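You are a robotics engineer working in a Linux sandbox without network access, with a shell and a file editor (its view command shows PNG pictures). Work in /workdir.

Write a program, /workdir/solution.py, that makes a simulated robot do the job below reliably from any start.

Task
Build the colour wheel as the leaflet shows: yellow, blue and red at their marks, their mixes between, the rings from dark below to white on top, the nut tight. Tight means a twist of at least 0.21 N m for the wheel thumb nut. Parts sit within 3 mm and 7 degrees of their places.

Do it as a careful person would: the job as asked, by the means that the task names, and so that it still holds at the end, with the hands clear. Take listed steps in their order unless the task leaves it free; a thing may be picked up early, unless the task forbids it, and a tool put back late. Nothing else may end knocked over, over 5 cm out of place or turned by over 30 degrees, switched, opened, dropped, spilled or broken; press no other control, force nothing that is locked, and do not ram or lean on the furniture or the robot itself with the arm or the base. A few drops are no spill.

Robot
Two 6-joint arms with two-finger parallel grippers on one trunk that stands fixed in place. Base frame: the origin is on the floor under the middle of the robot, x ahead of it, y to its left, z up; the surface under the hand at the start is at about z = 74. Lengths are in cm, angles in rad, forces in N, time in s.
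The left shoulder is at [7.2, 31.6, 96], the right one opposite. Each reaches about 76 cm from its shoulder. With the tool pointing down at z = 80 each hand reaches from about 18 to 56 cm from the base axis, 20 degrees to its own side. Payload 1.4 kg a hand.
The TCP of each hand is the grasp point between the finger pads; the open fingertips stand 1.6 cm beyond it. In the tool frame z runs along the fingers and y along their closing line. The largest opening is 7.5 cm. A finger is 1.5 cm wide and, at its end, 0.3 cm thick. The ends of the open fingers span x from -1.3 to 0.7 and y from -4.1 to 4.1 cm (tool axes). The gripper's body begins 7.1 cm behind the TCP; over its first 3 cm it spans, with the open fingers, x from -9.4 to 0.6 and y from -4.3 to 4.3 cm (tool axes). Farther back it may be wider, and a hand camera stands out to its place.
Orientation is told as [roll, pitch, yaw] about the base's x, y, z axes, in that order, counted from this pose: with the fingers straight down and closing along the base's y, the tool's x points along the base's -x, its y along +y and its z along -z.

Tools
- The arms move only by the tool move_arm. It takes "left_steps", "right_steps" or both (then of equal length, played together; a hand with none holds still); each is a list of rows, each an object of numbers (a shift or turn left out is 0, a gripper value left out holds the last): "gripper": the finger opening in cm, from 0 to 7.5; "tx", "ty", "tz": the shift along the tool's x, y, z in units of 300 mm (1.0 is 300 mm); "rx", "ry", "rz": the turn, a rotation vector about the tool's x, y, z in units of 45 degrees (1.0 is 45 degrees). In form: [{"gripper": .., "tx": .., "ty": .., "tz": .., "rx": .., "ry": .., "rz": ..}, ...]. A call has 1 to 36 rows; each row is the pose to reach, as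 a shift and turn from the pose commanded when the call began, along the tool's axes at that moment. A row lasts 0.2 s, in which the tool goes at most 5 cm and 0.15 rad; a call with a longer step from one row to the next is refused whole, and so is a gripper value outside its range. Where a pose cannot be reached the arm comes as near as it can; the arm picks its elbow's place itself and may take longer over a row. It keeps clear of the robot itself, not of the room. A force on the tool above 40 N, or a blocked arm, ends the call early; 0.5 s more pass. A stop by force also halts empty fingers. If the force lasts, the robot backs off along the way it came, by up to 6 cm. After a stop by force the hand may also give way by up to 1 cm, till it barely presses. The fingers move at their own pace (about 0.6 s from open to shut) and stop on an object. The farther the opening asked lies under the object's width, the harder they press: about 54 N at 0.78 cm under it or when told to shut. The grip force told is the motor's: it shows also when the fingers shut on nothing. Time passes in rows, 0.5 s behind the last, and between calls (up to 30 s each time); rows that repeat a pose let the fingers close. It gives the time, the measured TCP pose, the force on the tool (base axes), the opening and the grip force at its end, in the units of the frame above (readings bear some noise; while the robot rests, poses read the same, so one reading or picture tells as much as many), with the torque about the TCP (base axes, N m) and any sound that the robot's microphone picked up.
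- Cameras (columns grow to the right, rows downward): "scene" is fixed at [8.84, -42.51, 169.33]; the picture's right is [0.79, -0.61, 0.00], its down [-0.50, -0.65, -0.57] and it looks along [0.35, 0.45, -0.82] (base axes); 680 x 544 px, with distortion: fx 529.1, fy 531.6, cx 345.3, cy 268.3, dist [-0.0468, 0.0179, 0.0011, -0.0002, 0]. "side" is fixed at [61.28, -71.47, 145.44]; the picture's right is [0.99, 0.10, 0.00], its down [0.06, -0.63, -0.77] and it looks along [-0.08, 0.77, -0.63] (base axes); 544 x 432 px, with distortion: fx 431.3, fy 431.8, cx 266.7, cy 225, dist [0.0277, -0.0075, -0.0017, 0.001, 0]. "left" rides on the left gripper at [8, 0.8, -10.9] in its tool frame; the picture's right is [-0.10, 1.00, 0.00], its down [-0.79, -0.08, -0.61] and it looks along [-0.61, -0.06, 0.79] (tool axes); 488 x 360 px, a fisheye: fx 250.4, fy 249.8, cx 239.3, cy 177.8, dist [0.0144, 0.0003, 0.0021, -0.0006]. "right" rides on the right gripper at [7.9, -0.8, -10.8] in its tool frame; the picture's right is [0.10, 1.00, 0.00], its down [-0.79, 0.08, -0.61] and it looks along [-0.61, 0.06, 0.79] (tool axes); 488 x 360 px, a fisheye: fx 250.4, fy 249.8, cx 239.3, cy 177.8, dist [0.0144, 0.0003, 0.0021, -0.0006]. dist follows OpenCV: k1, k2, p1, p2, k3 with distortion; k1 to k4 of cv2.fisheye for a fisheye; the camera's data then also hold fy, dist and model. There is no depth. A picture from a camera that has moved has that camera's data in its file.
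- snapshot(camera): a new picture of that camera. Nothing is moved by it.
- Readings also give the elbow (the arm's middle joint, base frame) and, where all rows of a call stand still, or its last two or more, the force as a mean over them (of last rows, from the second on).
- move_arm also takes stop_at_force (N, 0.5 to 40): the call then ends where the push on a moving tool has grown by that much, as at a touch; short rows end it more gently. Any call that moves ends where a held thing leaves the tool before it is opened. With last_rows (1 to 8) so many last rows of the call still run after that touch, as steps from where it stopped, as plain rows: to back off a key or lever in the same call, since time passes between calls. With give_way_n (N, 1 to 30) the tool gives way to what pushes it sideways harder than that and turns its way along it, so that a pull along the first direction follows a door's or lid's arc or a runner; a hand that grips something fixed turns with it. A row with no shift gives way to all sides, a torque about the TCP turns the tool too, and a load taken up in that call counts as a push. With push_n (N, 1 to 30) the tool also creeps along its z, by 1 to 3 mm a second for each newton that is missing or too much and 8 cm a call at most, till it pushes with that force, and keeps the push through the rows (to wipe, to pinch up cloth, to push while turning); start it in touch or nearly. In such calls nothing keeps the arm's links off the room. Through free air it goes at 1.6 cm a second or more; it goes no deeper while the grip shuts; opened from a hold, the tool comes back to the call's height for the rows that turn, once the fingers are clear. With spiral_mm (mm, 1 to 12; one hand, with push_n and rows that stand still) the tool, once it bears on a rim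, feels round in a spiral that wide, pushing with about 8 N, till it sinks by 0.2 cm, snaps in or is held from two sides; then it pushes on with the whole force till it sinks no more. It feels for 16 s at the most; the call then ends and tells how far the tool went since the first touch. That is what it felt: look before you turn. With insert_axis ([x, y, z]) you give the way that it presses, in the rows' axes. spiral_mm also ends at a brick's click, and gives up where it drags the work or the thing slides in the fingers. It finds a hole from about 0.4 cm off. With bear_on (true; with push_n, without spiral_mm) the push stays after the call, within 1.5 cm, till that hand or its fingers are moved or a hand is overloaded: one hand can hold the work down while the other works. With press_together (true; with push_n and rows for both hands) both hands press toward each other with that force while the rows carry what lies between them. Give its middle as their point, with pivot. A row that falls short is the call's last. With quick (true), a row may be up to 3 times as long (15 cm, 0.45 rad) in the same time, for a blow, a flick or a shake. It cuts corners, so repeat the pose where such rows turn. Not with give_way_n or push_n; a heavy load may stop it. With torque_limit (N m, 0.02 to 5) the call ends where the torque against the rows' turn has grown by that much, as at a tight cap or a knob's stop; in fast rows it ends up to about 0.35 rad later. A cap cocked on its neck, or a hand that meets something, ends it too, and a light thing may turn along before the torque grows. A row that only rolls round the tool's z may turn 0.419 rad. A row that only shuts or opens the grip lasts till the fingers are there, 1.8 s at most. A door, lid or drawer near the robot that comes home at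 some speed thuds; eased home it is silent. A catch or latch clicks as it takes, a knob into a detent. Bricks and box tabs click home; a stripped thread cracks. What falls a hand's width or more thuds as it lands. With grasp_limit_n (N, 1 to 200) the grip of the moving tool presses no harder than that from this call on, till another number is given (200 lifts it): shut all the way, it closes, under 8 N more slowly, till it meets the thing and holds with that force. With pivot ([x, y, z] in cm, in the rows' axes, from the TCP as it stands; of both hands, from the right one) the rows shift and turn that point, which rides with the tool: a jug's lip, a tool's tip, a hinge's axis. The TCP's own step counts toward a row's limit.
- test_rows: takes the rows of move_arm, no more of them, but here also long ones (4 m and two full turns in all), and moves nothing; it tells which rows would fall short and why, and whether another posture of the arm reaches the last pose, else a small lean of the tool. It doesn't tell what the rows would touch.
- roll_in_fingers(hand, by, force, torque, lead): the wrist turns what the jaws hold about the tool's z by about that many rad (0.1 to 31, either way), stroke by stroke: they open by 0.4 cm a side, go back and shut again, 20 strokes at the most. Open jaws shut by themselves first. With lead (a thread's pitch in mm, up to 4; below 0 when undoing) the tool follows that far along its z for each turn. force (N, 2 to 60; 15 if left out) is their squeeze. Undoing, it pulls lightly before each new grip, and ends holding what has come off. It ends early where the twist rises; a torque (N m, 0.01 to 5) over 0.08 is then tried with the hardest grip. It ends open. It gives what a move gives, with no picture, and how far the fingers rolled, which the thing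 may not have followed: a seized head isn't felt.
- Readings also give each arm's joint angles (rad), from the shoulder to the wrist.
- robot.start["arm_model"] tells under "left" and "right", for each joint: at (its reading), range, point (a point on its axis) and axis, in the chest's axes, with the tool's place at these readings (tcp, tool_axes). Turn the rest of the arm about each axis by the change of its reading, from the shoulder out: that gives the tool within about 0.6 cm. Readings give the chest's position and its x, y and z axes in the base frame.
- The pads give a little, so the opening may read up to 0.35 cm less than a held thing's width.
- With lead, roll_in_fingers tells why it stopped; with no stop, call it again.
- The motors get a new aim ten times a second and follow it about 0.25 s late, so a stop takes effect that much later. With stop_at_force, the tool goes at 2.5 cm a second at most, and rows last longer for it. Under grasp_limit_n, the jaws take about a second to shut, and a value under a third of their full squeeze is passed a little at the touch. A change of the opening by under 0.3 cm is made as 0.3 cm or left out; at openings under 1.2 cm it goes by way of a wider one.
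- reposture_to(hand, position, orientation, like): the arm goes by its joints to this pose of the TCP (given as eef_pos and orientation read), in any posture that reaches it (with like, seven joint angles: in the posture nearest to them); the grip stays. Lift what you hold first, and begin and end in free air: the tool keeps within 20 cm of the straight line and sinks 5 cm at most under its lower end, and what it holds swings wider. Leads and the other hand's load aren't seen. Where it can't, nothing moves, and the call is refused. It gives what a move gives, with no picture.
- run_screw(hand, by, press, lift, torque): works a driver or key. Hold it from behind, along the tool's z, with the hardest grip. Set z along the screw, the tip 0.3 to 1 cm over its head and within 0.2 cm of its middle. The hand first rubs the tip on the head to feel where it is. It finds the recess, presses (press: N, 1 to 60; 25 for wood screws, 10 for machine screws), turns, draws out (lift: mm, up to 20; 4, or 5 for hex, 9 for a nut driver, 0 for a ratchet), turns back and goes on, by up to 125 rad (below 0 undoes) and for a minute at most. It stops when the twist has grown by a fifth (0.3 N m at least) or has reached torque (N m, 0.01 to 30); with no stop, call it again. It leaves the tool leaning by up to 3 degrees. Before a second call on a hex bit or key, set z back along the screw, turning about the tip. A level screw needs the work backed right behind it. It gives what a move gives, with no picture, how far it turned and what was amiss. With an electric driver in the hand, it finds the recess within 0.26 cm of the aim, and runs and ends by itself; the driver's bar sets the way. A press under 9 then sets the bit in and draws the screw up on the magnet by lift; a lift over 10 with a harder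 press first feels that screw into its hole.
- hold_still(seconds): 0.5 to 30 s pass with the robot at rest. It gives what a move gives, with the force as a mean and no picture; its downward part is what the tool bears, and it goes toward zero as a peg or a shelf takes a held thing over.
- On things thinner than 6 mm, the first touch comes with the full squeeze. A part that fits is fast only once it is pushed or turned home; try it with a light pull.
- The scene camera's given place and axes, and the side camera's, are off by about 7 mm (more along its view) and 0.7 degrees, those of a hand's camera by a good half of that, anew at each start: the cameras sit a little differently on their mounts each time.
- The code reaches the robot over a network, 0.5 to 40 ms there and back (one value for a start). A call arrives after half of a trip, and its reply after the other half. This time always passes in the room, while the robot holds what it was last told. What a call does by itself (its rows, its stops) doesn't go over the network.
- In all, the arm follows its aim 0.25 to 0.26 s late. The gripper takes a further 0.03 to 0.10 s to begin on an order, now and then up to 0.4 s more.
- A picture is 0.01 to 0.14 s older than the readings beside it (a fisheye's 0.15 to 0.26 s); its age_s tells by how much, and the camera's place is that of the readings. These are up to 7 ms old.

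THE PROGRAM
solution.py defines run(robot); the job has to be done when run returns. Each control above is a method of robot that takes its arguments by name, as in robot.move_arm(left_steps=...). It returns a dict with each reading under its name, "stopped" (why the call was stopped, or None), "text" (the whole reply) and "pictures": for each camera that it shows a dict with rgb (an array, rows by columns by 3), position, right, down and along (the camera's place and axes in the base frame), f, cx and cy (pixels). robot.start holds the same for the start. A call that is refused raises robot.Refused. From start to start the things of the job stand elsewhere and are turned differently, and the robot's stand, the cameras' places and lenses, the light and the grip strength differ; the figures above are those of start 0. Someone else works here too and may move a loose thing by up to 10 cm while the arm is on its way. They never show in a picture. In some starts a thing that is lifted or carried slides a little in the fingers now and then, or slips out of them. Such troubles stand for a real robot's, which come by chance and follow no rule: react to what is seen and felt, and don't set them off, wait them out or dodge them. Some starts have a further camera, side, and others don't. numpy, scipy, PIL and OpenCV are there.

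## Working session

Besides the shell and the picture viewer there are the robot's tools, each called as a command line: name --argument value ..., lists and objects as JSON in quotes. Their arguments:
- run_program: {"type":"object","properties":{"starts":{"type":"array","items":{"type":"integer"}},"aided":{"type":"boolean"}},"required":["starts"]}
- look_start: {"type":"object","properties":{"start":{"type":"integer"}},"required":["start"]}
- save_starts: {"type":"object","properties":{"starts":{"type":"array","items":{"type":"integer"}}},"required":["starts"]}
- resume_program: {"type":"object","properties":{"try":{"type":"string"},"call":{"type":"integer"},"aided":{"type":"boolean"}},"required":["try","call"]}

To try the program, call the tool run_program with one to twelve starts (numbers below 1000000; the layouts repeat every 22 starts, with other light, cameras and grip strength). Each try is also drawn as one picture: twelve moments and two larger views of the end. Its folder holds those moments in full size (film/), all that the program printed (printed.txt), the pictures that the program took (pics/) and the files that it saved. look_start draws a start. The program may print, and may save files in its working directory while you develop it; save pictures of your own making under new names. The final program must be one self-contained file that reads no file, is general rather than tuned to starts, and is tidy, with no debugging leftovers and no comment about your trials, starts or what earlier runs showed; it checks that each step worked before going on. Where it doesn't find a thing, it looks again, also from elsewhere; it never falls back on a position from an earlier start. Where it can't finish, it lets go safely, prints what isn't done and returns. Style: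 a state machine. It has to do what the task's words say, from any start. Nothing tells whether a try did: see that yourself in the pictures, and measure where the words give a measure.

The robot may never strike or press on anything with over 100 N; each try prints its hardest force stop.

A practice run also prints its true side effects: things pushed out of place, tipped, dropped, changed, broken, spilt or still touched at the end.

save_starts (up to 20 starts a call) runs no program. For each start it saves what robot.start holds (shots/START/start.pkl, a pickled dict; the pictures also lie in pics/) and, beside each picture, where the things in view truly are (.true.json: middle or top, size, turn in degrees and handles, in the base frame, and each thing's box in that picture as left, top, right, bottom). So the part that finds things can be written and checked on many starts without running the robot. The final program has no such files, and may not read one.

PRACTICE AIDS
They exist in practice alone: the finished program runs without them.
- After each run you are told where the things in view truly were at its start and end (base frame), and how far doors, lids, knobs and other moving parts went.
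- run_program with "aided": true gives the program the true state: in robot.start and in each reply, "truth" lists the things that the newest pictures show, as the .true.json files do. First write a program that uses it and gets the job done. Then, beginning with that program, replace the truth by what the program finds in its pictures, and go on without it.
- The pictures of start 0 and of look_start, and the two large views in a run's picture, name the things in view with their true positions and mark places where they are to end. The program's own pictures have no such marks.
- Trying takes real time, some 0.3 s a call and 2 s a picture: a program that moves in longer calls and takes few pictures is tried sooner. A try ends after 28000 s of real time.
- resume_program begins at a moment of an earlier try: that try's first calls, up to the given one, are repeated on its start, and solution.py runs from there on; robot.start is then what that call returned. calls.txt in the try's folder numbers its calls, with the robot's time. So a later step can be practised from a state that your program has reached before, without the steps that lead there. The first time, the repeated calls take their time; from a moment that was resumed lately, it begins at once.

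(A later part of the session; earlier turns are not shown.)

```bash
cd /workdir; cat src/p1_geom.py src/p2_shapes.py
```

```text
"""Builds the colour wheel: twelve blocks on their pegs, five rings on the post, the nut tight.

Lengths are in cm and angles in rad. Poses are 4 x 4 matrices in the robot's base frame.
"""
import math
from collections import namedtuple

import cv2
import numpy as np
from scipy.optimize import least_squares, linear_sum_assignment
from scipy.spatial import ConvexHull
from scipy.spatial.transform import Rotation

cv2.setNumThreads(1)

# ---------------------------------------------------------------------------- geometry

DEG = math.pi / 180
EX, EY, UP = np.eye(3)
inv = np.linalg.inv
norm = np.linalg.norm


def unit(v):
    return np.asarray(v, float) / (norm(v, axis=-1, keepdims=True) + 1e-12)


def wrap(angle):
    return (angle + math.pi) % (2 * math.pi) - math.pi


def rot(vector):
    return cv2.Rodrigues(np.asarray(vector, float))[0]


def rotvec(R):
    return Rotation.from_matrix(R).as_rotvec()


def pose(R=None, p=(0, 0, 0)):
    T = np.eye(4)
    if R is not None:
        T[:3, :3] = R
    T[:3, 3] = p
    return T


def turn(vector):
    return pose(rot(vector))


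def shift(vector):
    return pose(p=vector)


def apply(T, points):
    return np.asarray(points, float) @ T[:3, :3].T + T[:3, 3]


def nudge(T, step):
    """T shifted by step[:3] and turned about its own origin by step[3:], in base axes."""
    return pose(rot(step[3:]) @ T[:3, :3], T[:3, 3] + step[:3])


def offset(T, origin):
    """The step that nudges origin to T."""
    return np.r_[T[:3, 3] - origin[:3, 3], rotvec(T[:3, :3] @ origin[:3, :3].T)]


def heading(v):
    return math.atan2(v[1], v[0])


def upright(p, yaw):
    return pose(rot(UP * yaw), p)


def level(T, z):
    """T set upright at a height."""
    return upright([T[0, 3], T[1, 3], z], heading(T[:3, 0]))


def raised(T, height):
    return shift(UP * height) @ T


def tilt_of(T):
    return math.acos(min(1.0, abs(T[2, 2])))


# ---------------------------------------------------------------------------- arm kinematics
# Joints: azimuth, shoulder, elbow, wrist pitch, wrist swing, roll.

SHOULDER = {'left': np.array([6.0, 30.0, 96.0]), 'right': np.array([6.0, -30.0, 96.0])}
SIDE = {'left': 1, 'right': -1}
Q_MIN = np.array([-2.583, -1.536, 0.035, -1.536, 0.035, -2.059])
Q_MAX = np.array([2.583, 2.059, 3.054, 1.536, 3.107, 2.059])
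UPPER_ARM, FOREARM, FOREARM_BEND = 26.4, math.hypot(24.5, 6), math.atan2(6, 24.5)
TOOL_DOWN = np.diag([-1.0, 1.0, -1.0])


def chain(hand, q):
    """The tool's pose, and a point and the direction of each joint's axis."""
    base = rot(UP * q[0])
    fore = base @ rot(EY * (q[1] + q[2] - math.pi / 2))
    wrist = base @ rot(EY * (q[1] + q[2] + q[3] - math.pi))
    swung = wrist @ rot(EX * (math.pi / 2 - q[4]))
    palm = swung @ rot(UP * -q[5])
    p1 = SHOULDER[hand] + 2 * base[:, 0]
    p2 = p1 + base @ [UPPER_ARM * math.sin(q[1]), 0, UPPER_ARM * math.cos(q[1])]
    p3 = p2 + fore @ [24.5, 0, 6]
    p4 = p3 - 7.4 * wrist[:, 2]
    points = np.array([SHOULDER[hand], p1, p2, p3, p4, p4])
    axes = np.array([UP, base[:, 1], base[:, 1], base[:, 1], -wrist[:, 0], -swung[:, 2]])
    return pose(palm @ TOOL_DOWN, p4 + palm @ [-4.4, 0, -16.63]), points, axes


def forward(hand, q):
    return chain(hand, q)[0]


def jacobian(hand, q):
    T, points, axes = chain(hand, q)
    return np.c_[np.cross(axes, T[:3, 3] - points), axes].T


def inverse(hand, T):
    """Joint angles for a pose, and by how much the arm could still stretch."""
    wrist = apply(T, [-4.4, 0, -16.63]) - SHOULDER[hand]
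    azimuth = heading(wrist)
    palm = rot(UP * -azimuth) @ T[:3, :3] @ TOOL_DOWN
    pitch, swing = math.atan2(palm[0, 2], palm[2, 2]), math.asin(max(-1.0, min(1.0, palm[1, 2])))
    roll = -heading(rot(EX * swing) @ rot(EY * -pitch) @ palm[:, 0])
    x = math.hypot(wrist[0], wrist[1]) + 7.4 * math.sin(pitch) - 2
    z = wrist[2] + 7.4 * math.cos(pitch)
    span = math.hypot(x, z)
    cosine = (span ** 2 - UPPER_ARM ** 2 - FOREARM ** 2) / (2 * UPPER_ARM * FOREARM)
    bend = math.acos(max(-1.0, min(1.0, cosine)))
    shoulder = math.atan2(x, z) - math.atan2(FOREARM * math.sin(bend), UPPER_ARM + FOREARM * math.cos(bend))
    elbow = bend + FOREARM_BEND
    q = np.array([azimuth, shoulder, elbow, pitch + math.pi - shoulder - elbow, swing + math.pi / 2, roll])
    return q, UPPER_ARM + FOREARM - span


def tool_axes(azimuth, lean, roll=0.0):
    """Fingers down, leaning outward along the azimuth, then rolled."""
    return rot(UP * azimuth) @ rot(EY * -lean) @ rot(UP * roll) @ TOOL_DOWN


# ---------------------------------------------------------------------------- pictures

GAMMA = 2.2


def sample(image, uv):
    """Bilinear lookup of an array of pixel positions."""
    flat = uv.reshape(-1, 2).astype(np.float32)
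    grid = np.r_[flat, np.zeros((-len(flat) % 512, 2), np.float32)].reshape(-1, 512, 2)
    values = cv2.remap(image, grid, None, cv2.INTER_LINEAR, borderMode=cv2.BORDER_REPLICATE)
    return values.reshape((-1,) + image.shape[2:])[:len(flat)].reshape(uv.shape[:-1] + image.shape[2:])


class View:
    """A picture with its lens, its camera's pose and a mask of what shows nothing of the scene."""

    def __init__(self, picture):
        self.rgb = np.asarray(picture['rgb'])
        u, _, vt = np.linalg.svd(np.array([picture['right'], picture['down'], picture['along']], float).T)
        self.T = pose(u @ vt, picture['position'])
        self.focal = np.array([picture['f'], picture.get('fy', picture['f'])])
        self.centre = np.array([picture['cx'], picture['cy']])
        self.dist = np.r_[picture.get('dist', []), np.zeros(5)]
        self.fisheye = picture.get('model') == 'fisheye'
        self.blind = np.ones(self.rgb.shape[:2], np.float32)
        self.blind[3:-3, 3:-3] = 0
        if self.fisheye:
            y, x = np.indices(self.blind.shape)
            self.blind[np.hypot(x - self.centre[0], y - self.centre[1]) > 1.03 * self.focal[0]] = 1
        self.balance(np.array([205.0, 197.0, 180.0]))

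    def balance(self, white):
        """Scales the colours so that the wheel's white face reads (1, 1, 1)."""
        image = (self.rgb / white).astype(np.float32)
        self.light = cv2.GaussianBlur(image ** GAMMA, (0, 0), 0.6)
        self.hsv = cv2.cvtColor(cv2.GaussianBlur(image, (0, 0), 0.85), cv2.COLOR_RGB2HSV)

    @property
    def eye(self):
        return self.T[:3, 3]

    def lens(self, X):
        """Pixels of points given in the camera's axes."""
        k = self.dist
        if self.fisheye:
            radius = np.hypot(X[..., 0], X[..., 1]) + 1e-9
            angle = np.arctan2(radius, X[..., 2])
            a2 = np.minimum(angle ** 2, 2.0)
            gain = angle * (1 + a2 * (k[0] + a2 * (k[1] + a2 * (k[2] + a2 * k[3])))) / radius
            return X[..., :2] * gain[..., None] * self.focal + self.centre
        depth = np.maximum(X[..., 2], 1.0)
        x, y = X[..., 0] / depth, X[..., 1] / depth
        r2 = np.minimum(x * x + y * y, 1.5)
        gain = 1 + r2 * (k[0] + r2 * (k[1] + r2 * k[4]))
        return np.stack([x * gain + 2 * k[2] * x * y + k[3] * (r2 + 2 * x * x),
                         y * gain + k[2] * (r2 + 2 * y * y) + 2 * k[3] * x * y], -1) * self.focal + self.centre

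    def project(self, points):
        return self.lens((np.asarray(points, float) - self.eye) @ self.T[:3, :3])

    def cover(self, points, grow):
        """Marks the convex outline of these points as blind."""
        mask = np.zeros(self.blind.shape, np.uint8)
        outline = cv2.convexHull(self.project(points).round().astype(np.int32))
        cv2.fillConvexPoly(mask, outline, 1)
        cv2.polylines(mask, [outline], True, 1, 2 * grow + 1)
        self.blind[mask > 0] = 1


# ---------------------------------------------------------------------------- shapes

# Colours against the wheel's white: hue and its tolerance (degrees), ranges of saturation and of value.
COLOURS = {
    'yellow': (53, 7, 0.50, 1.1, 0.2, 2.0), 'lime': (74, 12, 0.40, 1.1, 0.14, 2.0),
    'green': (133, 25, 0.33, 1.1, 0.08, 2.0), 'teal': (184, 18, 0.30, 1.1, 0.10, 2.0),
    'blue': (221, 10, 0.35, 1.1, 0.10, 2.0), 'indigo': (242, 11, 0.25, 1.1, 0.08, 2.0),
    'violet': (275, 17, 0.30, 1.1, 0.08, 2.0), 'magenta': (327, 15, 0.35, 1.1, 0.12, 2.0),
    'red': (357.5, 7.5, 0.42, 1.1, 0.12, 2.0), 'vermilion': (11.5, 7, 0.50, 1.1, 0.16, 2.0),
    'orange': (26, 7, 0.56, 1.1, 0.25, 2.0), 'amber': (41, 7, 0.56, 1.1, 0.25, 2.0),
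    'black': (0, 999, -0.2, 0.36, 0.01, 0.45), 'umber': (23, 10, 0.24, 0.72, 0.08, 0.70),
    'ochre': (36, 8, 0.47, 0.95, 0.22, 2.0), 'sand': (39, 10, 0.22, 0.55, 0.3, 2.0),
    'white': (0, 999, -0.2, 0.16, 0.50, 2.0), 'nut': (46, 16, 0.16, 1.1, 0.12, 2.0),
    'peg': (30, 20, 0.22, 1.1, 0.15, 2.0), 'board': (0, 999, -0.2, 0.17, 0.30, 2.0),
}


def likeness(hsv, colour):
    """How well pixels match a colour, from 0 to 1."""
    hue, tolerance, pale, strong, dark, bright = colour
    off = ((hsv[..., 0] - hue + 180) % 360 - 180) / tolerance
    saturation = np.minimum(hsv[..., 1] - pale, strong - hsv[..., 1]) / 0.12
    value = np.minimum(hsv[..., 2] / dark - 1, 1 - hsv[..., 2] / bright) / 0.25
    return np.clip(saturation + 0.5, 0, 1) * np.clip(value + 0.5, 0, 1) / (1 + off ** 4)


# What an edge looks like: the border of a colour, the same but also a fold within it,
# darker on its left, lighter on its left, a thin printed line.
BORDER, FOLD, DARK, LIGHT, LINE = range(5)
EDGE = np.dtype([('point', float, 3), ('along', float, 3), ('left', float, 3), ('right', float, 3),
                 ('kind', int), ('colour', float, 6)])


def edge(a, b, count, kind, left=UP, right=-UP, colour='white'):
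    """Samples along an edge, with the normals of the faces to its left and right."""
    a, b = np.asarray(a, float), np.asarray(b, float)
    samples = np.zeros(count, EDGE)
    share = (np.arange(count) + 1) / (count + 1) if count > 1 else np.array([0.3])
    samples['point'], samples['along'] = a + share[:, None] * (b - a), unit(b - a)
    samples['left'], samples['right'], samples['kind'], samples['colour'] = left, right, kind, COLOURS[colour]
    return samples


def loop(corners, z, spacing, kind, up=1, colour='white'):
    """Samples round an outline drawn anticlockwise on a face that looks up or down."""
    corners = np.c_[corners, np.full(len(corners), z)][::up]
    return np.concatenate([edge(a, b, max(1, round(norm(b - a) / spacing)), kind, UP * up, -UP * up, colour)
                           for a, b in zip(corners, np.roll(corners, -1, 0))])


def circle(radius, count):
    angles = np.arange(count) * 2 * math.pi / count
    return np.c_[np.cos(angles), np.sin(angles)] * radius * (1 + (math.pi / count) ** 2 / 2.4)


def oblong(x, half_x, half_y):
    return np.array([[x - half_x, -half_y], [x + half_x, -half_y], [x + half_x, half_y], [x - half_x, half_y]])


def extrude(outline, low, high):
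    return np.array([[x, y, z] for z in (low, high) for x, y in outline])


def planes(points):
    equations = ConvexHull(points).equations
    return equations[np.unique(equations.round(4), axis=0, return_index=True)[1]]


class Shape:
    """Edge samples, and the convex solids that can hide them."""

    def __init__(self, edges, solids=()):
        self.edges, self.solids = np.concatenate(edges), list(solids)

    def moved(self, T):
        edges = self.edges.copy()
        edges['point'] = apply(T, edges['point'])
        for field in ('along', 'left', 'right'):
            edges[field] = edges[field] @ T[:3, :3].T
        return Shape([edges], [solid @ inv(T) for solid in self.solids])

    def __add__(self, other):
        return Shape([self.edges, other.edges], self.solids + other.solids)

    def hidden(self, eye):
        rays, hidden = self.edges['point'] - eye, np.zeros(len(self.edges), bool)
        for solid in self.solids:
            rate = rays @ solid[:, :3].T + 1e-9
            crossing = -(solid[:, :3] @ eye + solid[:, 3] + 0.02) / rate
            hidden |= np.where(rate < 0, crossing, 0).max(1) < np.where(rate > 0, crossing, 1).min(1).clip(None, 1)
        return hidden

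    def seen(self, eye):
        """The samples in sight, each running with the face that shows on its left."""
        edges = self.edges[~self.hidden(eye)]
        sight = unit(eye - edges['point'])
        left, right = (sight * edges['left']).sum(1), (sight * edges['right']).sum(1)
        folded = (left > 0) & (right > 0)
        edges['along'][left <= 0] *= -1
        edges['kind'][(edges['kind'] == FOLD) & ~folded] = BORDER
        flat = (edges['left'] * edges['right']).sum(1) < -0.99
        return edges[np.where(flat, left > 0.1, np.where(folded, (edges['kind'] == FOLD) &
                                                         (np.minimum(left, right) > 0.12), (left > 0) | (right > 0)))]


def prism(outline, low, high, spacing, colour, kind=FOLD, top=True):
    edges, corners = [], np.c_[outline, np.zeros(len(outline))]
    normals = unit(np.cross(np.roll(corners, -1, 0) - corners, UP))
    for i, (a, b) in enumerate(zip(corners, np.roll(corners, -1, 0))):
        count = max(1, round(norm(b - a) / spacing))
        if top:
            edges.append(edge(a + UP * high, b + UP * high, count, kind, UP, normals[i], colour))
        edges.append(edge(b + UP * low, a + UP * low, count, kind, -UP, normals[i], colour))
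        edges.append(edge(a + UP * low, a + UP * high, max(2, round((high - low) / spacing)),
                          kind if len(outline) == 4 else BORDER, normals[i - 1], normals[i], colour))
    return Shape(edges, [planes(extrude(outline, low, high))])


TABLE_Z, BOARD_Z, DISC_Z = 74.0, 75.2, 76.9
BOARD_HALF = np.array([16.0, 43.2])
DISC_RADIUS, INNER_RADIUS, PEG_RADIUS, PEG_HEIGHT, POST_HEIGHT = 13.0, 6.23, 8.25, 1.35, 9.5
HUES = ['yellow', 'lime', 'green', 'teal', 'blue', 'indigo',
        'violet', 'magenta', 'red', 'vermilion', 'orange', 'amber']
RINGS = ['black', 'umber', 'ochre', 'sand', 'white']
LEAFLET_ORDER = ['red', 'blue', 'yellow', 'orange', 'violet', 'green',
                 'indigo', 'teal', 'lime', 'amber', 'vermilion', 'magenta'] + RINGS + ['nut']
WEDGE = math.tan(15 * DEG)


class Part:
    """A block, a ring or the nut: its shape about its middle, its seat on the wheel, and where it is."""

    def __init__(self, name):
        self.name, self.colour, self.round = name, COLOURS[name], name not in HUES
        if self.round:
            self.width, self.height = (3.2, 1.3) if name == 'nut' else (4.4, 1.6)
            outline, hole = circle(self.width / 2, 24), circle(0.42 if name == 'nut' else 0.55, 12)
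            self.seat = shift(UP * (1.6 * (RINGS + ['nut']).index(name) + self.height / 2))
        else:
            index = HUES.index(name)
            self.width, self.height = (5.3, 3.9, 4.6, 3.9)[index % 4], 1.8
            half, inner = self.width / 2, INNER_RADIUS * WEDGE - 0.092
            outer = inner + self.width * WEDGE
            outline = np.array([[-half, -inner], [half, -outer], [half, outer], [-half, inner]])
            hole = oblong(2.0 - half, 0.86, 0.46)
            self.seat = turn(UP * -30 * DEG * index) @ shift([INNER_RADIUS + half, 0, 0.9])
        top = self.height / 2
        self.corners = extrude(outline, -top, top)
        self.body = prism(outline, -top, top, 0.5, name)
        self.shape = self.body + Shape([loop(hole, top, 0.3, DARK), loop(hole, -top, 0.3, DARK, -1)])
        self.T = None
        self.fitted = False


def wheel_shape():
    """The bare base about the middle of its face, the yellow mark along x."""
    post = planes(extrude(circle(0.45, 8), 0, POST_HEIGHT))
    shape = Shape([loop(circle(DISC_RADIUS, 120), 0, 1, LIGHT)], [post])
    for index, name in enumerate(HUES):
        near, far = INNER_RADIUS, INNER_RADIUS + Part(name).width
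        edges = [edge([near, -near * WEDGE, 0], [near, near * WEDGE, 0], 5, LINE),
                 edge([far, -far * WEDGE, 0], [far, far * WEDGE, 0], 9, LINE),
                 edge([near, near * WEDGE, 0], [near + 3.9, (near + 3.9) * WEDGE, 0], 5, LINE)]
        if index % 4 == 0:
            edges.append(loop([[11.7, -1.8], [12.7, -1.55], [12.7, 1.55], [11.7, 1.8]], 0, 0.5, BORDER, colour=name))
        peg = prism(oblong(PEG_RADIUS, 0.8, 0.4), 0, 1.2, 0.5, 'peg', BORDER, top=False)
        shape += (Shape(edges) + peg).moved(turn(UP * -30 * DEG * index))
    return shape


# One finger in tool axes, y counted outward from the pad: its outline as the hand camera sees it, and its bulk.
FINGER = np.array([[-3.98, 0.11, -2.55], [-0.42, 0, 1.62], [0.87, 0.07, 1.62], [0.86, 0.66, -1.47], [0.9, 2.09, -5.03]])
FINGER_TIP = np.array([[0.87, 0, 1.62], [0.87, 0.15, 1.62], [-0.42, 0, 1.62], [-0.42, 0.15, 1.62],
                       [0.86, 0.66, -1.5], [0.86, 0, -1.5], [-3.1, 0.1, -1.5], [-3.1, 0.66, -1.5]])
FINGER_ROOT = np.r_[FINGER_TIP[4:], [[0.9, 2.2, -5], [0.9, 2.6, -7], [0.9, 0.2, -7], [-7, 0.2, -5.8], [-7, 2.6, -7]]]
PALM = np.array([[x, y, z] for x, z in ((0.95, -6.2), (0.95, -10), (-3, -13)) for y in np.linspace(-6, 6, 7)])
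MOUNT_AXES = np.array([[-0.0975, -0.787, -0.6095], [0.9952, -0.077, -0.0597], [0, -0.6122, 0.7907]])


def finger_points(points, side, opening):
    return (points + [0, opening / 2, 0]) * [1, side, 1]


def finger_shape(opening):
    edges = []
    for side in (1, -1):
        corners = finger_points(FINGER, side, opening)
        for i, count in enumerate((10, 2, 6, 10)):
            a, b = corners[i:i + 2][::-side]
            edges.append(edge(a, b, count, DARK, EX, -EX))
    return Shape(edges)


def nominal_mount(hand):
    side = SIDE[hand]
    u, _, vt = np.linalg.svd(np.diag([1, side, 1]) @ MOUNT_AXES @ np.diag([side, 1, 1]))
    return pose(u @ vt, [8.02, 0.785 * side, -10.95])


# ---------------------------------------------------------------------------- fitting shapes to pictures

Fit = namedtuple('Fit', 'T support count')
RANDOM = np.random.default_rng(0)


def outward(view, T, edges):
    """Pixels of edge samples, and the directions to their right."""
    points = apply(T, edges['point'])
    uv = view.project(points)
    along = unit(view.project(points + 0.02 * edges['along'] @ T[:3, :3].T) - uv)
    return uv, along[:, ::-1] * [-1, 1]


def find_edges(view, T, edges, reach):
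    """For each sample the best matching edge within reach pixels: its place, normal and weight."""
    uv, normal = outward(view, T, edges)
    steps = np.arange(-math.ceil(reach) - 3, math.ceil(reach) + 3.1, 0.5)
    line = uv[:, None] + steps[:, None] * normal[:, None]
    aside = normal[:, None, ::-1] * [-1, 1]
    light = (sample(view.light, line - aside) + sample(view.light, line) + sample(view.light, line + aside)) / 3
    rgb = light ** (1 / GAMMA)
    like = likeness(cv2.cvtColor(rgb, cv2.COLOR_RGB2HSV), edges['colour'].T[..., None])
    grey, blind = rgb.mean(2), sample(view.blind, line) > 0

    def at(profile, k):
        return profile[:, 6 + k:len(steps) - 6 + k]

    brightness = at(grey, -2) + at(grey, 2) + 0.1
    change = at(rgb, -2) - at(rgb, 2)
    contrast = norm(at(light, -2) - at(light, 2), axis=2)
    ridge = 3 * (np.minimum(at(grey, -5), at(grey, 5)) / 2 + (at(grey, -5) + at(grey, 5)) / 4 - at(grey, 0))
    plain = np.ptp(at(rgb, 0), axis=2) < 0.35 * at(rgb, 0).max(2)
    gate = np.choose(edges['kind'][:, None], [
        at(like, -4) * (1 - 0.6 * at(like, 4)), at(like, -4) * at(like, 4),
        change.sum(2) < 0, at(rgb, -2).min(2) > at(rgb, 2).min(2), plain])
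    strength = np.where(edges['kind'][:, None] == LINE, ridge, contrast)
    peak = np.zeros(strength.shape, bool)
    peak[:, 1:-1] = (strength[:, 1:-1] >= strength[:, 2:]) & (strength[:, 1:-1] > strength[:, :-2])
    relative = np.where(edges['kind'][:, None] == LINE, ridge, norm(change, axis=2)) / brightness
    quality = np.clip(relative - 0.04, 0, 0.3) * gate * (peak & ~at(blind, -3) & ~at(blind, 3))
    rows = np.arange(len(edges))
    best = (quality * np.exp(-(at(steps[None], 0) / reach) ** 2)).argmax(1).clip(1, strength.shape[1] - 2)
    before, top, after = (strength[rows, best + k] for k in (-1, 0, 1))
    fine = np.clip((before - after) / (2 * (before - 2 * top + after) - 1e-9), -0.5, 0.5)
    distance = steps[6 + best] + fine / 2
    in_sight = ~blind[:, len(steps) // 2]
    return uv + normal * distance[:, None], normal, np.clip(quality[rows, best] / 0.1, 0, 1) * in_sight, in_sight


def refine(view, shape, T, spread, prior=None, reaches=(4, 3, 2, 2)):
    """The pose near T that puts the shape's edges on the picture's, weighed against a prior pose."""
    prior = T if prior is None else prior
    stiffness = 1 / np.square(spread)
    for reach in reaches:
        edges = shape.seen(apply(inv(T), view.eye))
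        if len(edges) < 4:
            return Fit(T, 0.0, 0)
        target, normal, weight, in_sight = find_edges(view, T, edges, reach)
        for _ in range(3):
            points = apply(T, edges['point'])
            uv = view.project(points)
            error = ((target - uv) * normal).sum(1)
            slope = np.stack([((view.project(points + 0.01 * e) - uv) * normal).sum(1) for e in np.eye(3)], 1) / 0.01
            J = np.c_[slope, np.cross(points - T[:3, 3], slope)]
            w = weight / (1 + (error / (0.35 * reach)) ** 2) ** 2
            T = nudge(T, np.linalg.solve(J.T @ (J * w[:, None]) + np.diag(stiffness),
                                         J.T @ (w * error) - stiffness * offset(T, prior)))
    agreed = weight / (1 + error ** 4)
    counted = in_sight & ((edges['kind'] != FOLD) | (agreed > 0.5))
    return Fit(T, agreed[counted].sum() / max(counted.sum(), 8), int((agreed > 0.3).sum()))


def search(view, shape, field, T, spread, polarity, pivot=None, blur=(0.5, 0.4, 0.3, 0.2), tries=200):
    """Random search about T for a pose whose edges follow a field; polarity tells by kind which side is high."""
    edges = shape.edges[np.isin(shape.edges['kind'], list(polarity)) & ~shape.hidden(apply(inv(T), view.eye))
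                        if len(shape.solids) > 1 else np.isin(shape.edges['kind'], list(polarity))]
    edges = edges[::1 + len(edges) // 160]
    pivot = T[:3, 3] if pivot is None else pivot
    sense = np.array([polarity[kind] for kind in edges['kind']])
    flat = (edges['left'] * edges['right']).sum(1) < -0.99
    layers = np.dstack([field, view.blind]).astype(np.float32)
    pixels_per_cm = view.focal[0] / norm(T[:3, 3] - view.eye)
    mean, covariance = np.zeros(6), np.diag(np.square(spread))
    for index, width in enumerate(blur):
        steps = RANDOM.multivariate_normal(mean, covariance, tries * (3 if index == 0 else 1), method='cholesky')
        steps[0] = mean
        turns = Rotation.from_rotvec(steps[:, 3:]).as_matrix()
        axes = view.T[:3, :3].T @ turns @ T[:3, :3]
        origins = (pivot + turns @ (T[:3, 3] - pivot) + steps[:, :3] - view.eye) @ view.T[:3, :3]
        points, along, left, right = (edges[name] @ axes.transpose(0, 2, 1)
                                      for name in ('point', 'along', 'left', 'right'))
        points = points + origins[:, None]
        facing = ((points * left).sum(2) < 0) * 1.0 - ((points * right).sum(2) < 0) * ~flat
        uv = view.lens(points)
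        normal = unit(view.lens(points + 0.02 * along) - uv)[..., ::-1] * [-1, 1]
        normal *= facing[..., None] * max(1.0, width * pixels_per_cm)
        inside, outside = sample(layers, uv - normal), sample(layers, uv + normal)
        clear = np.clip(1 - 2 * (inside[..., 1] + outside[..., 1]), 0, 1)
        value = np.clip((inside[..., 0] - outside[..., 0]) * sense, -1, 1) * clear + 0.3 * (1 - clear) * abs(facing)
        score = value.sum(1) / (abs(facing).sum(1) + 1) - 0.01 * np.square(steps / spread).sum(1)
        elite = steps[np.argsort(-score)[:max(14, tries // 16)]]
        mean, covariance = elite[:7].mean(0), 1.3 * np.cov(elite.T) + np.diag(np.square(spread)) / 200
    R = rot(elite[0, 3:])
    return pose(R @ T[:3, :3], pivot + R @ (T[:3, 3] - pivot) + elite[0, :3]), score.max()
```

```bash
cd /workdir; cat src/p3_find.py
```

```text
def spread(sideways, vertical, tilt, yaw):
    return np.array([sideways, sideways, vertical, tilt * DEG, tilt * DEG, yaw * DEG])


def track_wheel(view, shape, T, doubt):
    """The wheel near T; doubt is how far off that may be, in cm."""
    best = refine(view, shape, T, spread(1, 1, 3, 3) * max(doubt, 0.5), reaches=(6, 4, 3, 2, 2))
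    whiteness = np.log(view.hsv[..., 2] * (1 - view.hsv[..., 1]) + 0.05) / 0.3
    for _ in range(3 if doubt > 0.5 or best.support < 0.6 else 0):
        guess = search(view, shape, whiteness, T, spread(1, 1, 3.5, 3.5) * max(doubt, 0.4) * 0.7,
                       {LIGHT: 1, BORDER: -1, FOLD: -1}, view.eye, (0.7, 0.55, 0.4, 0.3, 0.2, 0.15), 400)[0]
        best = max(best, refine(view, shape, guess, spread(1, 1, 3, 3) * max(doubt, 0.5), T), key=lambda f: f.support)
        if best.support > 0.7:
            break
    return best


def track_part(view, part, T, doubt, starts=(np.eye(4),), rounds=(0.5, 0.4, 0.3, 0.2)):
    """The part near T, by the best of several ways of lying; doubt is the spread of T."""
    field = likeness(view.hsv, part.colour)
    if part.name in ('white', 'nut', 'sand'):
        field *= np.clip(view.hsv[..., 2], 0, 1.2) ** (3 if part.name == 'white' else 0.5) * 1.3
    guesses = [search(view, part.shape, field, T @ start, doubt, {BORDER: 1, FOLD: 1, DARK: -1}, blur=rounds)
               for start in starts]
    guesses.sort(key=lambda guess: -guess[1])
    reach = np.clip(0.25 * view.focal[0] / norm(T[:3, 3] - view.eye), 2, 5)
    fits = []
    for guess, _ in guesses[:3]:
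        prior = min((T @ start for start in starts), key=lambda P: norm(offset(guess, P)[3:]))
        fits.append(refine(view, part.shape, guess, doubt, prior, (reach, reach * 0.7, 2, 2)))
    return max(fits, key=lambda fit: fit.support)


def ways_of_lying(part):
    return [np.eye(4)] if part.round else [turn(UP * k * 60 * DEG) for k in range(6)]


class TopView:
    """A picture laid out on a level grid over the table."""
    STEP = 0.4

    def __init__(self, view, z):
        x, y = np.meshgrid(np.arange(16, 84, self.STEP), np.arange(-72, 80, self.STEP), indexing='ij')
        self.points = np.stack([x, y, np.full_like(x, z)], -1)
        uv = view.project(self.points)
        self.hsv = cv2.cvtColor(sample(view.light, uv) ** (1 / GAMMA), cv2.COLOR_RGB2HSV)
        self.clear = (sample(view.blind, uv) == 0).astype(np.float32)

    def mean(self, field, inside, size):
        """The mean of a field over a region, given as a test of x and y, laid about every grid point."""
        steps = np.arange(-round(size / self.STEP), round(size / self.STEP) + 1) * self.STEP
        kernel = inside(*np.meshgrid(steps, steps, indexing='ij')).astype(np.float32)
        return cv2.filter2D((field * self.clear).astype(np.float32), -1, kernel / kernel.sum(),
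                            borderType=cv2.BORDER_CONSTANT)

    def band(self, field, inner, outer):
        return self.mean(field, lambda x, y: (np.hypot(x, y) >= inner) & (np.hypot(x, y) <= outer), outer)

    def peaks(self, score, count, floor, apart):
        score, found = score.copy(), []
        while len(found) < count and score.max() > floor:
            found.append(self.points[np.unravel_index(score.argmax(), score.shape)])
            score[norm(self.points - found[-1], axis=2) < apart] = floor
        return found


def white_of(view, wheel):
    """The colour of the wheel's face in this picture, if enough of it shows."""
    uv = view.project(apply(wheel, np.c_[np.r_[circle(4.5, 24), circle(11.9, 36)], np.zeros(60)]))
    colours = sample(view.rgb, uv)[sample(view.blind, uv) == 0].astype(float)
    if len(colours) < 16:
        return None
    return np.median(colours[colours.min(1) >= np.median(colours.min(1))], 0)


def find_wheel(view, shape):
    """The wheel anywhere on the table: a white disc, turned so that its three marks match."""
    top = TopView(view, DISC_Z)
    white = top.hsv[..., 2] * (1 - top.hsv[..., 1])
    fits = []
    for centre in top.peaks(top.band(white, 0, 12.5) - top.band(white, 13.5, 17), 6, 0.0, 8):
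        yaws, marks = np.arange(0, 360, 2) * DEG, 0
        for name in ('yellow', 'blue', 'red'):
            angles = yaws[:, None] + (np.linspace(-6, 6, 5) - 30 * HUES.index(name)) * DEG
            spots = centre + 12.2 * np.stack([np.cos(angles), np.sin(angles), 0 * angles], -1)
            marks = marks + sample(likeness(view.hsv, COLOURS[name]), view.project(spots)).mean(1)
        guess = upright(centre, yaws[np.argmax(marks)])
        fits.append(refine(view, shape, guess, spread(1, 1, 0.8, 5), reaches=(4, 3, 3, 2, 2)))
        if fits[-1].support > 0.5:
            break
    return max(fits, key=lambda fit: fit.support, default=Fit(None, 0.0, 0))


def find_board(view):
    """The grey board under the wheel: the pose of the middle of its top."""
    top = TopView(view, BOARD_Z)
    grey = likeness(top.hsv, COLOURS['board']) - 0.5

    def inside(x, y, margin=0.0):
        return (abs(x) < BOARD_HALF[0] + margin) & (abs(y) < BOARD_HALF[1] + margin)

    score = (top.mean(grey, lambda x, y: inside(x, y) & ~inside(x, y, -3), 44)
             - top.mean(grey, lambda x, y: inside(x, y, 3) & ~inside(x, y), 47))
    shape = Shape([loop(oblong(0, *BOARD_HALF), 0, 1.5, BORDER, colour='board')])
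    fit = refine(view, shape, shift(top.peaks(score, 1, -9, 1)[0]), spread(1, 0.3, 0.3, 2), reaches=(5, 4, 3, 2))
    return fit._replace(T=level(fit.T, BOARD_Z))


def floor_under(points, board, margin=0.0):
    local = apply(inv(board), points)
    return np.where((abs(local[..., :2]) < BOARD_HALF + margin).all(-1), BOARD_Z, TABLE_Z)


def face_colour(view, part, T):
    """Hue, saturation and value of the part's upper face."""
    lift = part.height / 2 * np.sign(apply(inv(T), view.eye)[2])
    spots = np.c_[part.corners[:, :2] * 0.72, np.full(len(part.corners), lift)]
    rgb = np.median(sample(view.light, view.project(apply(T, spots))), 0) ** (1 / GAMMA)
    return cv2.cvtColor(rgb[None, None].astype(np.float32), cv2.COLOR_RGB2HSV)[0, 0]


def candidates(view, top, part, board):
    """Fits of the part at the places where its colour stands out, each with a score."""
    like = likeness(top.hsv, part.colour)
    if part.name == 'white':
        like *= np.clip(top.hsv[..., 2], 0, 1.2) ** 3
    score = top.band(like, 0.7, part.width * 0.4) - 0.8 * top.band(like, part.width * 0.8, part.width * 0.8 + 1)
    if part.round:
        shade = np.log(top.hsv[..., 2] + 0.05)
        score += 0.7 * np.clip(top.band(shade, 0.8, 1.3) - top.band(shade, 0, 0.45), 0, 0.6) * top.band(like, 0.7, 1.5)
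    found = []
    for spot in top.peaks(score, 3, max(0.2, 0.55 * score.max()), 3.5):
        z = floor_under(spot + np.c_[circle(2, 8), np.zeros(8)], board).mean() + part.height / 2
        place = view.eye + (spot - view.eye) * (z + part.height / 2 - view.eye[2]) / (spot[2] - view.eye[2])
        fit = track_part(view, part, shift([place[0], place[1], z]), spread(0.8, 0.5, 10, 22), ways_of_lying(part))
        found.append((fit.support * likeness(face_colour(view, part, fit.T), part.colour), fit.T))
    return found


def find_parts(view, parts, board, wheel):
    """Poses by name of those of the parts that the picture shows; no two get the same thing."""
    top = TopView(view, BOARD_Z + 1.3)
    things, scores = [], {}
    for row, part in enumerate(parts):
        for score, T in candidates(view, top, part, board):
            column = next((i for i, p in enumerate(things) if norm(p - T[:3, 3]) < 3.0), len(things))
            things += [T[:3, 3]] * (column == len(things))
            if score > scores.get((row, column), (0.3,))[0]:
                scores[row, column] = score, T
    table = np.zeros((len(parts), len(things)))
    for key, (score, _) in scores.items():
        table[key] = score
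    return {parts[row].name: scores[row, column] for row, column in zip(*linear_sum_assignment(-table))
            if (row, column) in scores}
```

```bash
cd /workdir; cat src/p4_arm.py
```

```text
# ---------------------------------------------------------------------------- the arms

STIFFNESS = np.array([80, 80, 80, 40, 10, 10])                  # N m/rad
FRICTION = np.array([7, 27, 18, 20, 17, 14]) / 1000             # how far a moving joint trails its aim
BACKLASH = np.array([0.2, 0.11, 0.05, 0.16, 0.2, 0.22]) * DEG
SMALLEST_STEP = np.array([2, 3, 4, 5, 6, 8]) / 1000
AIM_MIN = np.maximum(Q_MIN + 0.005, [-9, -9, 0.3, -9, -9, -9])     # the elbow is never asked to be quite straight
# What the readings miss: joint offsets, sag under weight, the stand's pose, the tool's pose.
ERROR_MEAN = np.r_[np.array([0, 0.5, 0, -1, 0, 0, 0, 0.02, -0.03, 0.24, -0.1, 0]) * DEG,
                   0.2, 0, -0.1, 0, -0.5 * DEG, 0, 0, 0, -0.1, 0, 0, 0]
ERROR_SPREAD = np.r_[np.array([1.5, 1.5, 1.5, 3, 3, 3, 0.01, 0.04, 0.04, 0.25, 0.2, 0.01]) * DEG,
                     spread(1, 0.3, 0.3, 0.5), spread(0.06, 0.08, 0.3, 0.3)]


class Interrupted(Exception):
    """A move ended early, or can't be made."""


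def true_joints(q, errors):
    fore = q[1] + q[2] - math.pi / 2
    wrist = fore + q[3] - math.pi / 2
    on_wrist = -1.3 * math.sin(wrist) * math.sin(q[4])
    on_elbow = on_wrist + 5.5 * math.cos(fore - 0.2)
    weight = [0, on_elbow + 8 * math.sin(q[1]), on_elbow, on_wrist, -math.cos(wrist) * math.cos(q[4]), 0]
    return q + errors[:6] + errors[6:12] * weight


def eased(count):
    t = np.arange(1, count + 1) / count
    return t * t * (3 - 2 * t)


class Arm:
    """One arm. Its joints are soft and stick, so each aim leads the wanted angle by the joint's friction."""

    def __init__(self, robot, hand):
        self.robot, self.hand = robot, hand
        self.mount, self.white = nominal_mount(hand), None
        self.lead = np.array([FRICTION, FRICTION]) + BACKLASH
        self.rest = pose(tool_axes(SIDE[hand] * 50 * DEG, 8 * DEG), [23, SIDE[hand] * 51, 100])
        self.aim = None
        self.set_errors(ERROR_MEAN)
        self.read(robot.start)

    def set_errors(self, errors):
        self.errors = errors
        self.stand, self.wrist = nudge(np.eye(4), errors[12:18]), nudge(np.eye(4), errors[18:])

    def read(self, reply):
        self.reply, self.opening = reply, reply[self.hand + '_opening']
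        motors = np.delete(reply[self.hand + '_joint angles'], 2)
        if self.hand == 'left':
            motors = motors * [-1, 1, 1, 1, -1, -1] + [0, 0, 0, 0, math.pi, 0]
        if self.aim is None:
            self.aim = motors
        self.q = motors - BACKLASH * np.clip((self.aim - motors) / FRICTION, -1, 1)

    def pose_at(self, q):
        return self.stand @ forward(self.hand, true_joints(q, self.errors)) @ self.wrist

    @property
    def T(self):
        return self.pose_at(self.q)

    @property
    def shoulder(self):
        return apply(self.stand, SHOULDER[self.hand])

    def distance(self, place):
        return norm((place - self.shoulder)[:2])

    def solve(self, T):
        """Joints for a pose, and the room that is left to the arm's limits, roughly in cm."""
        wanted, slack = inverse(self.hand, inv(self.stand) @ T @ inv(self.wrist))
        q = 2 * wanted - true_joints(wanted, self.errors)
        q += wanted - true_joints(q, self.errors)
        return q, min(slack - 0.25, 15 * (np.minimum(q - Q_MIN, Q_MAX - q).min() - 0.04))

    def resync(self):
        """After a stop the commanded pose is unknown; this sets it to where the arm stands."""
        T = forward(self.hand, self.q)
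        angles = Rotation.from_matrix(T[:3, :3] @ TOOL_DOWN).as_euler('xyz')
        try:
            reply = self.robot.reposture_to(hand=self.hand, position=T[:3, 3].tolist(), orientation=angles.tolist())
        except self.robot.Refused:
            return
        self.aim = None if reply['stopped'] else self.q
        self.read(reply)

    def command(self, aims, opening=None, **options):
        """Sends the aims as rows, with further rows between any that lie too far apart."""
        rows, last = [], self.aim
        for aim in aims:
            step = offset(forward(self.hand, aim), forward(self.hand, last))
            count = math.ceil(max(norm(step[:3]) / 4.6, norm(step[3:]) / 0.14, 1e-9))
            rows += [last + (aim - last) * (k + 1) / count for k in range(count)]
            last = aim
        for first in range(0, len(rows), 36):
            origin, steps = inv(forward(self.hand, self.aim)), []
            for aim in rows[first:first + 36]:
                T = origin @ forward(self.hand, aim)
                values = np.r_[T[:3, 3] / 30, rotvec(T[:3, :3]) / (45 * DEG)].tolist()
                steps.append(dict(zip(('tx', 'ty', 'tz', 'rx', 'ry', 'rz'), values)))
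                if opening is not None:
                    steps[-1]['gripper'] = float(np.clip(opening, 0, 7.5))
            reply = self.robot.move_arm(**{self.hand + '_steps': steps}, **options)
            self.aim = None if reply['stopped'] else aim
            self.read(reply)
            if reply['stopped']:
                raise Interrupted(reply['stopped'])

    def follow(self, path, opening=None, force=(0, 0, 0), twist=(0, 0, 0), rest=3, **options):
        """Takes the joints along a path, the tool pushing with a force (N) and a twist (N m) in base axes."""
        path = np.array([self.q] + list(path))
        push, aims = np.clip(self.aim - self.q, -self.lead[1], self.lead[0]), []
        senses = np.sign(np.diff(path, axis=0).round(6)) * (np.ptp(path, axis=0) > SMALLEST_STEP)
        for last, q, sense in zip(path, path[1:], senses):
            load = jacobian(self.hand, q).T @ np.r_[np.divide(force, 100), twist] / STIFFNESS
            wanted = np.where(sense == 0, push, np.where(sense > 0, self.lead[0], -self.lead[1]))
            reversal = np.linspace(push, wanted, 1 + math.ceil(abs(wanted - push).max() / 0.035 - 0.3))[1:]
            aims += list(last + reversal + load) + [q + wanted + load]
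            push = wanted
        self.command(np.clip(aims + aims[-1:] * rest, AIM_MIN, Q_MAX - 0.005), opening, **options)

    def travel(self, path, opening=None):
        """Follows a path through free air, and learns each joint's friction from how far it trails at the end."""
        self.follow(path, opening)
        run = path[-1] - path[max(-5, -len(path))]
        trail = (self.aim - self.q) * np.sign(run)
        for lead, driven in zip(self.lead, (run > 0.025, run < -0.025)):
            lead += 0.25 * np.clip(trail - lead, -0.4 * FRICTION, 0.4 * FRICTION) * driven

    def leg(self, a, b):
        """An eased path from one set of joint angles to another."""
        step = offset(self.pose_at(b), self.pose_at(a))
        count = math.ceil(1.5 * max(norm(step[:3]) / 3.8, norm(step[3:]) / 0.125, abs(b - a).max() / 0.125) + 2)
        return [a + (b - a) * share for share in eased(count)]

    def slide(self, goal, pace=0.8, start=None, **options):
        """Straight to a pose, at about pace cm a row."""
        start = self.T if start is None else start
        step = offset(goal, start)
        count = math.ceil(max(norm(step[:3]) / pace, norm(step[3:]) / 0.06) + 2)
        self.follow([self.solve(nudge(start, step * share))[0] for share in eased(count)], **options)

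    def senses(self, goal):
        """The way in which each joint turns as the tool comes down to a pose."""
        return np.where(self.solve(goal)[0] >= self.solve(raised(goal, 2))[0], 1, -1)

    def settle(self, goal, senses, rise=2.0):
        """Comes down to a pose from above, each joint from a given side, so that its friction and play repeat."""
        end, top = self.solve(goal)[0], self.solve(raised(goal, rise))[0]
        down = np.maximum((end - top) * senses, 0) * senses
        swing = np.maximum(0.022 - abs(down), 0) * senses
        early = np.r_[eased(3), np.ones(4)]
        path = [end - down * (1 - share) - swing * (1 - part) for share, part in zip(eased(7), early)]
        self.follow(self.leg(self.q, end - down) + [end - down - swing] + path)

    def grip(self, opening, rows=4):
        self.command([self.aim] * rows, opening)

    def look(self, masked=True):
        view = View(self.robot.snapshot(camera=self.hand)['pictures'][self.hand])
        if self.white is not None:
            view.balance(self.white)
        view.T = self.mount
        if masked:
            view.cover(PALM, 3)
            for side in (1, -1):
                for points in (FINGER_TIP, FINGER_ROOT):
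                    view.cover(finger_points(points, side, self.opening), 2)
        view.T = self.T @ self.mount
        return view

    def find_fingers(self):
        """Learns where the hand camera really sits, from the outline of the open fingers."""
        view = self.look(masked=False)
        view.T = self.mount
        fit = refine(view, finger_shape(self.opening), np.eye(4), spread(0.3, 0.3, 1.5, 1.5), reaches=(16, 10, 6, 3, 2))
        if fit.support > 0.75:
            self.mount = inv(fit.T) @ self.mount
        return fit.support > 0.75

    def calibrate(self, sightings):
        """Fits the arm's errors to pairs of joint angles and the pose in which the tool truly was."""
        def misfit(errors):
            self.set_errors(errors)
            misses = [offset(self.pose_at(q), T) / spread(0.12, 0.12, 0.25, 0.25) for q, T in sightings]
            return np.r_[np.ravel(misses), (errors - ERROR_MEAN) / ERROR_SPREAD]

        self.set_errors(least_squares(misfit, self.errors, x_scale=ERROR_SPREAD, loss='soft_l1', f_scale=2,
                                      max_nfev=8).x)
```

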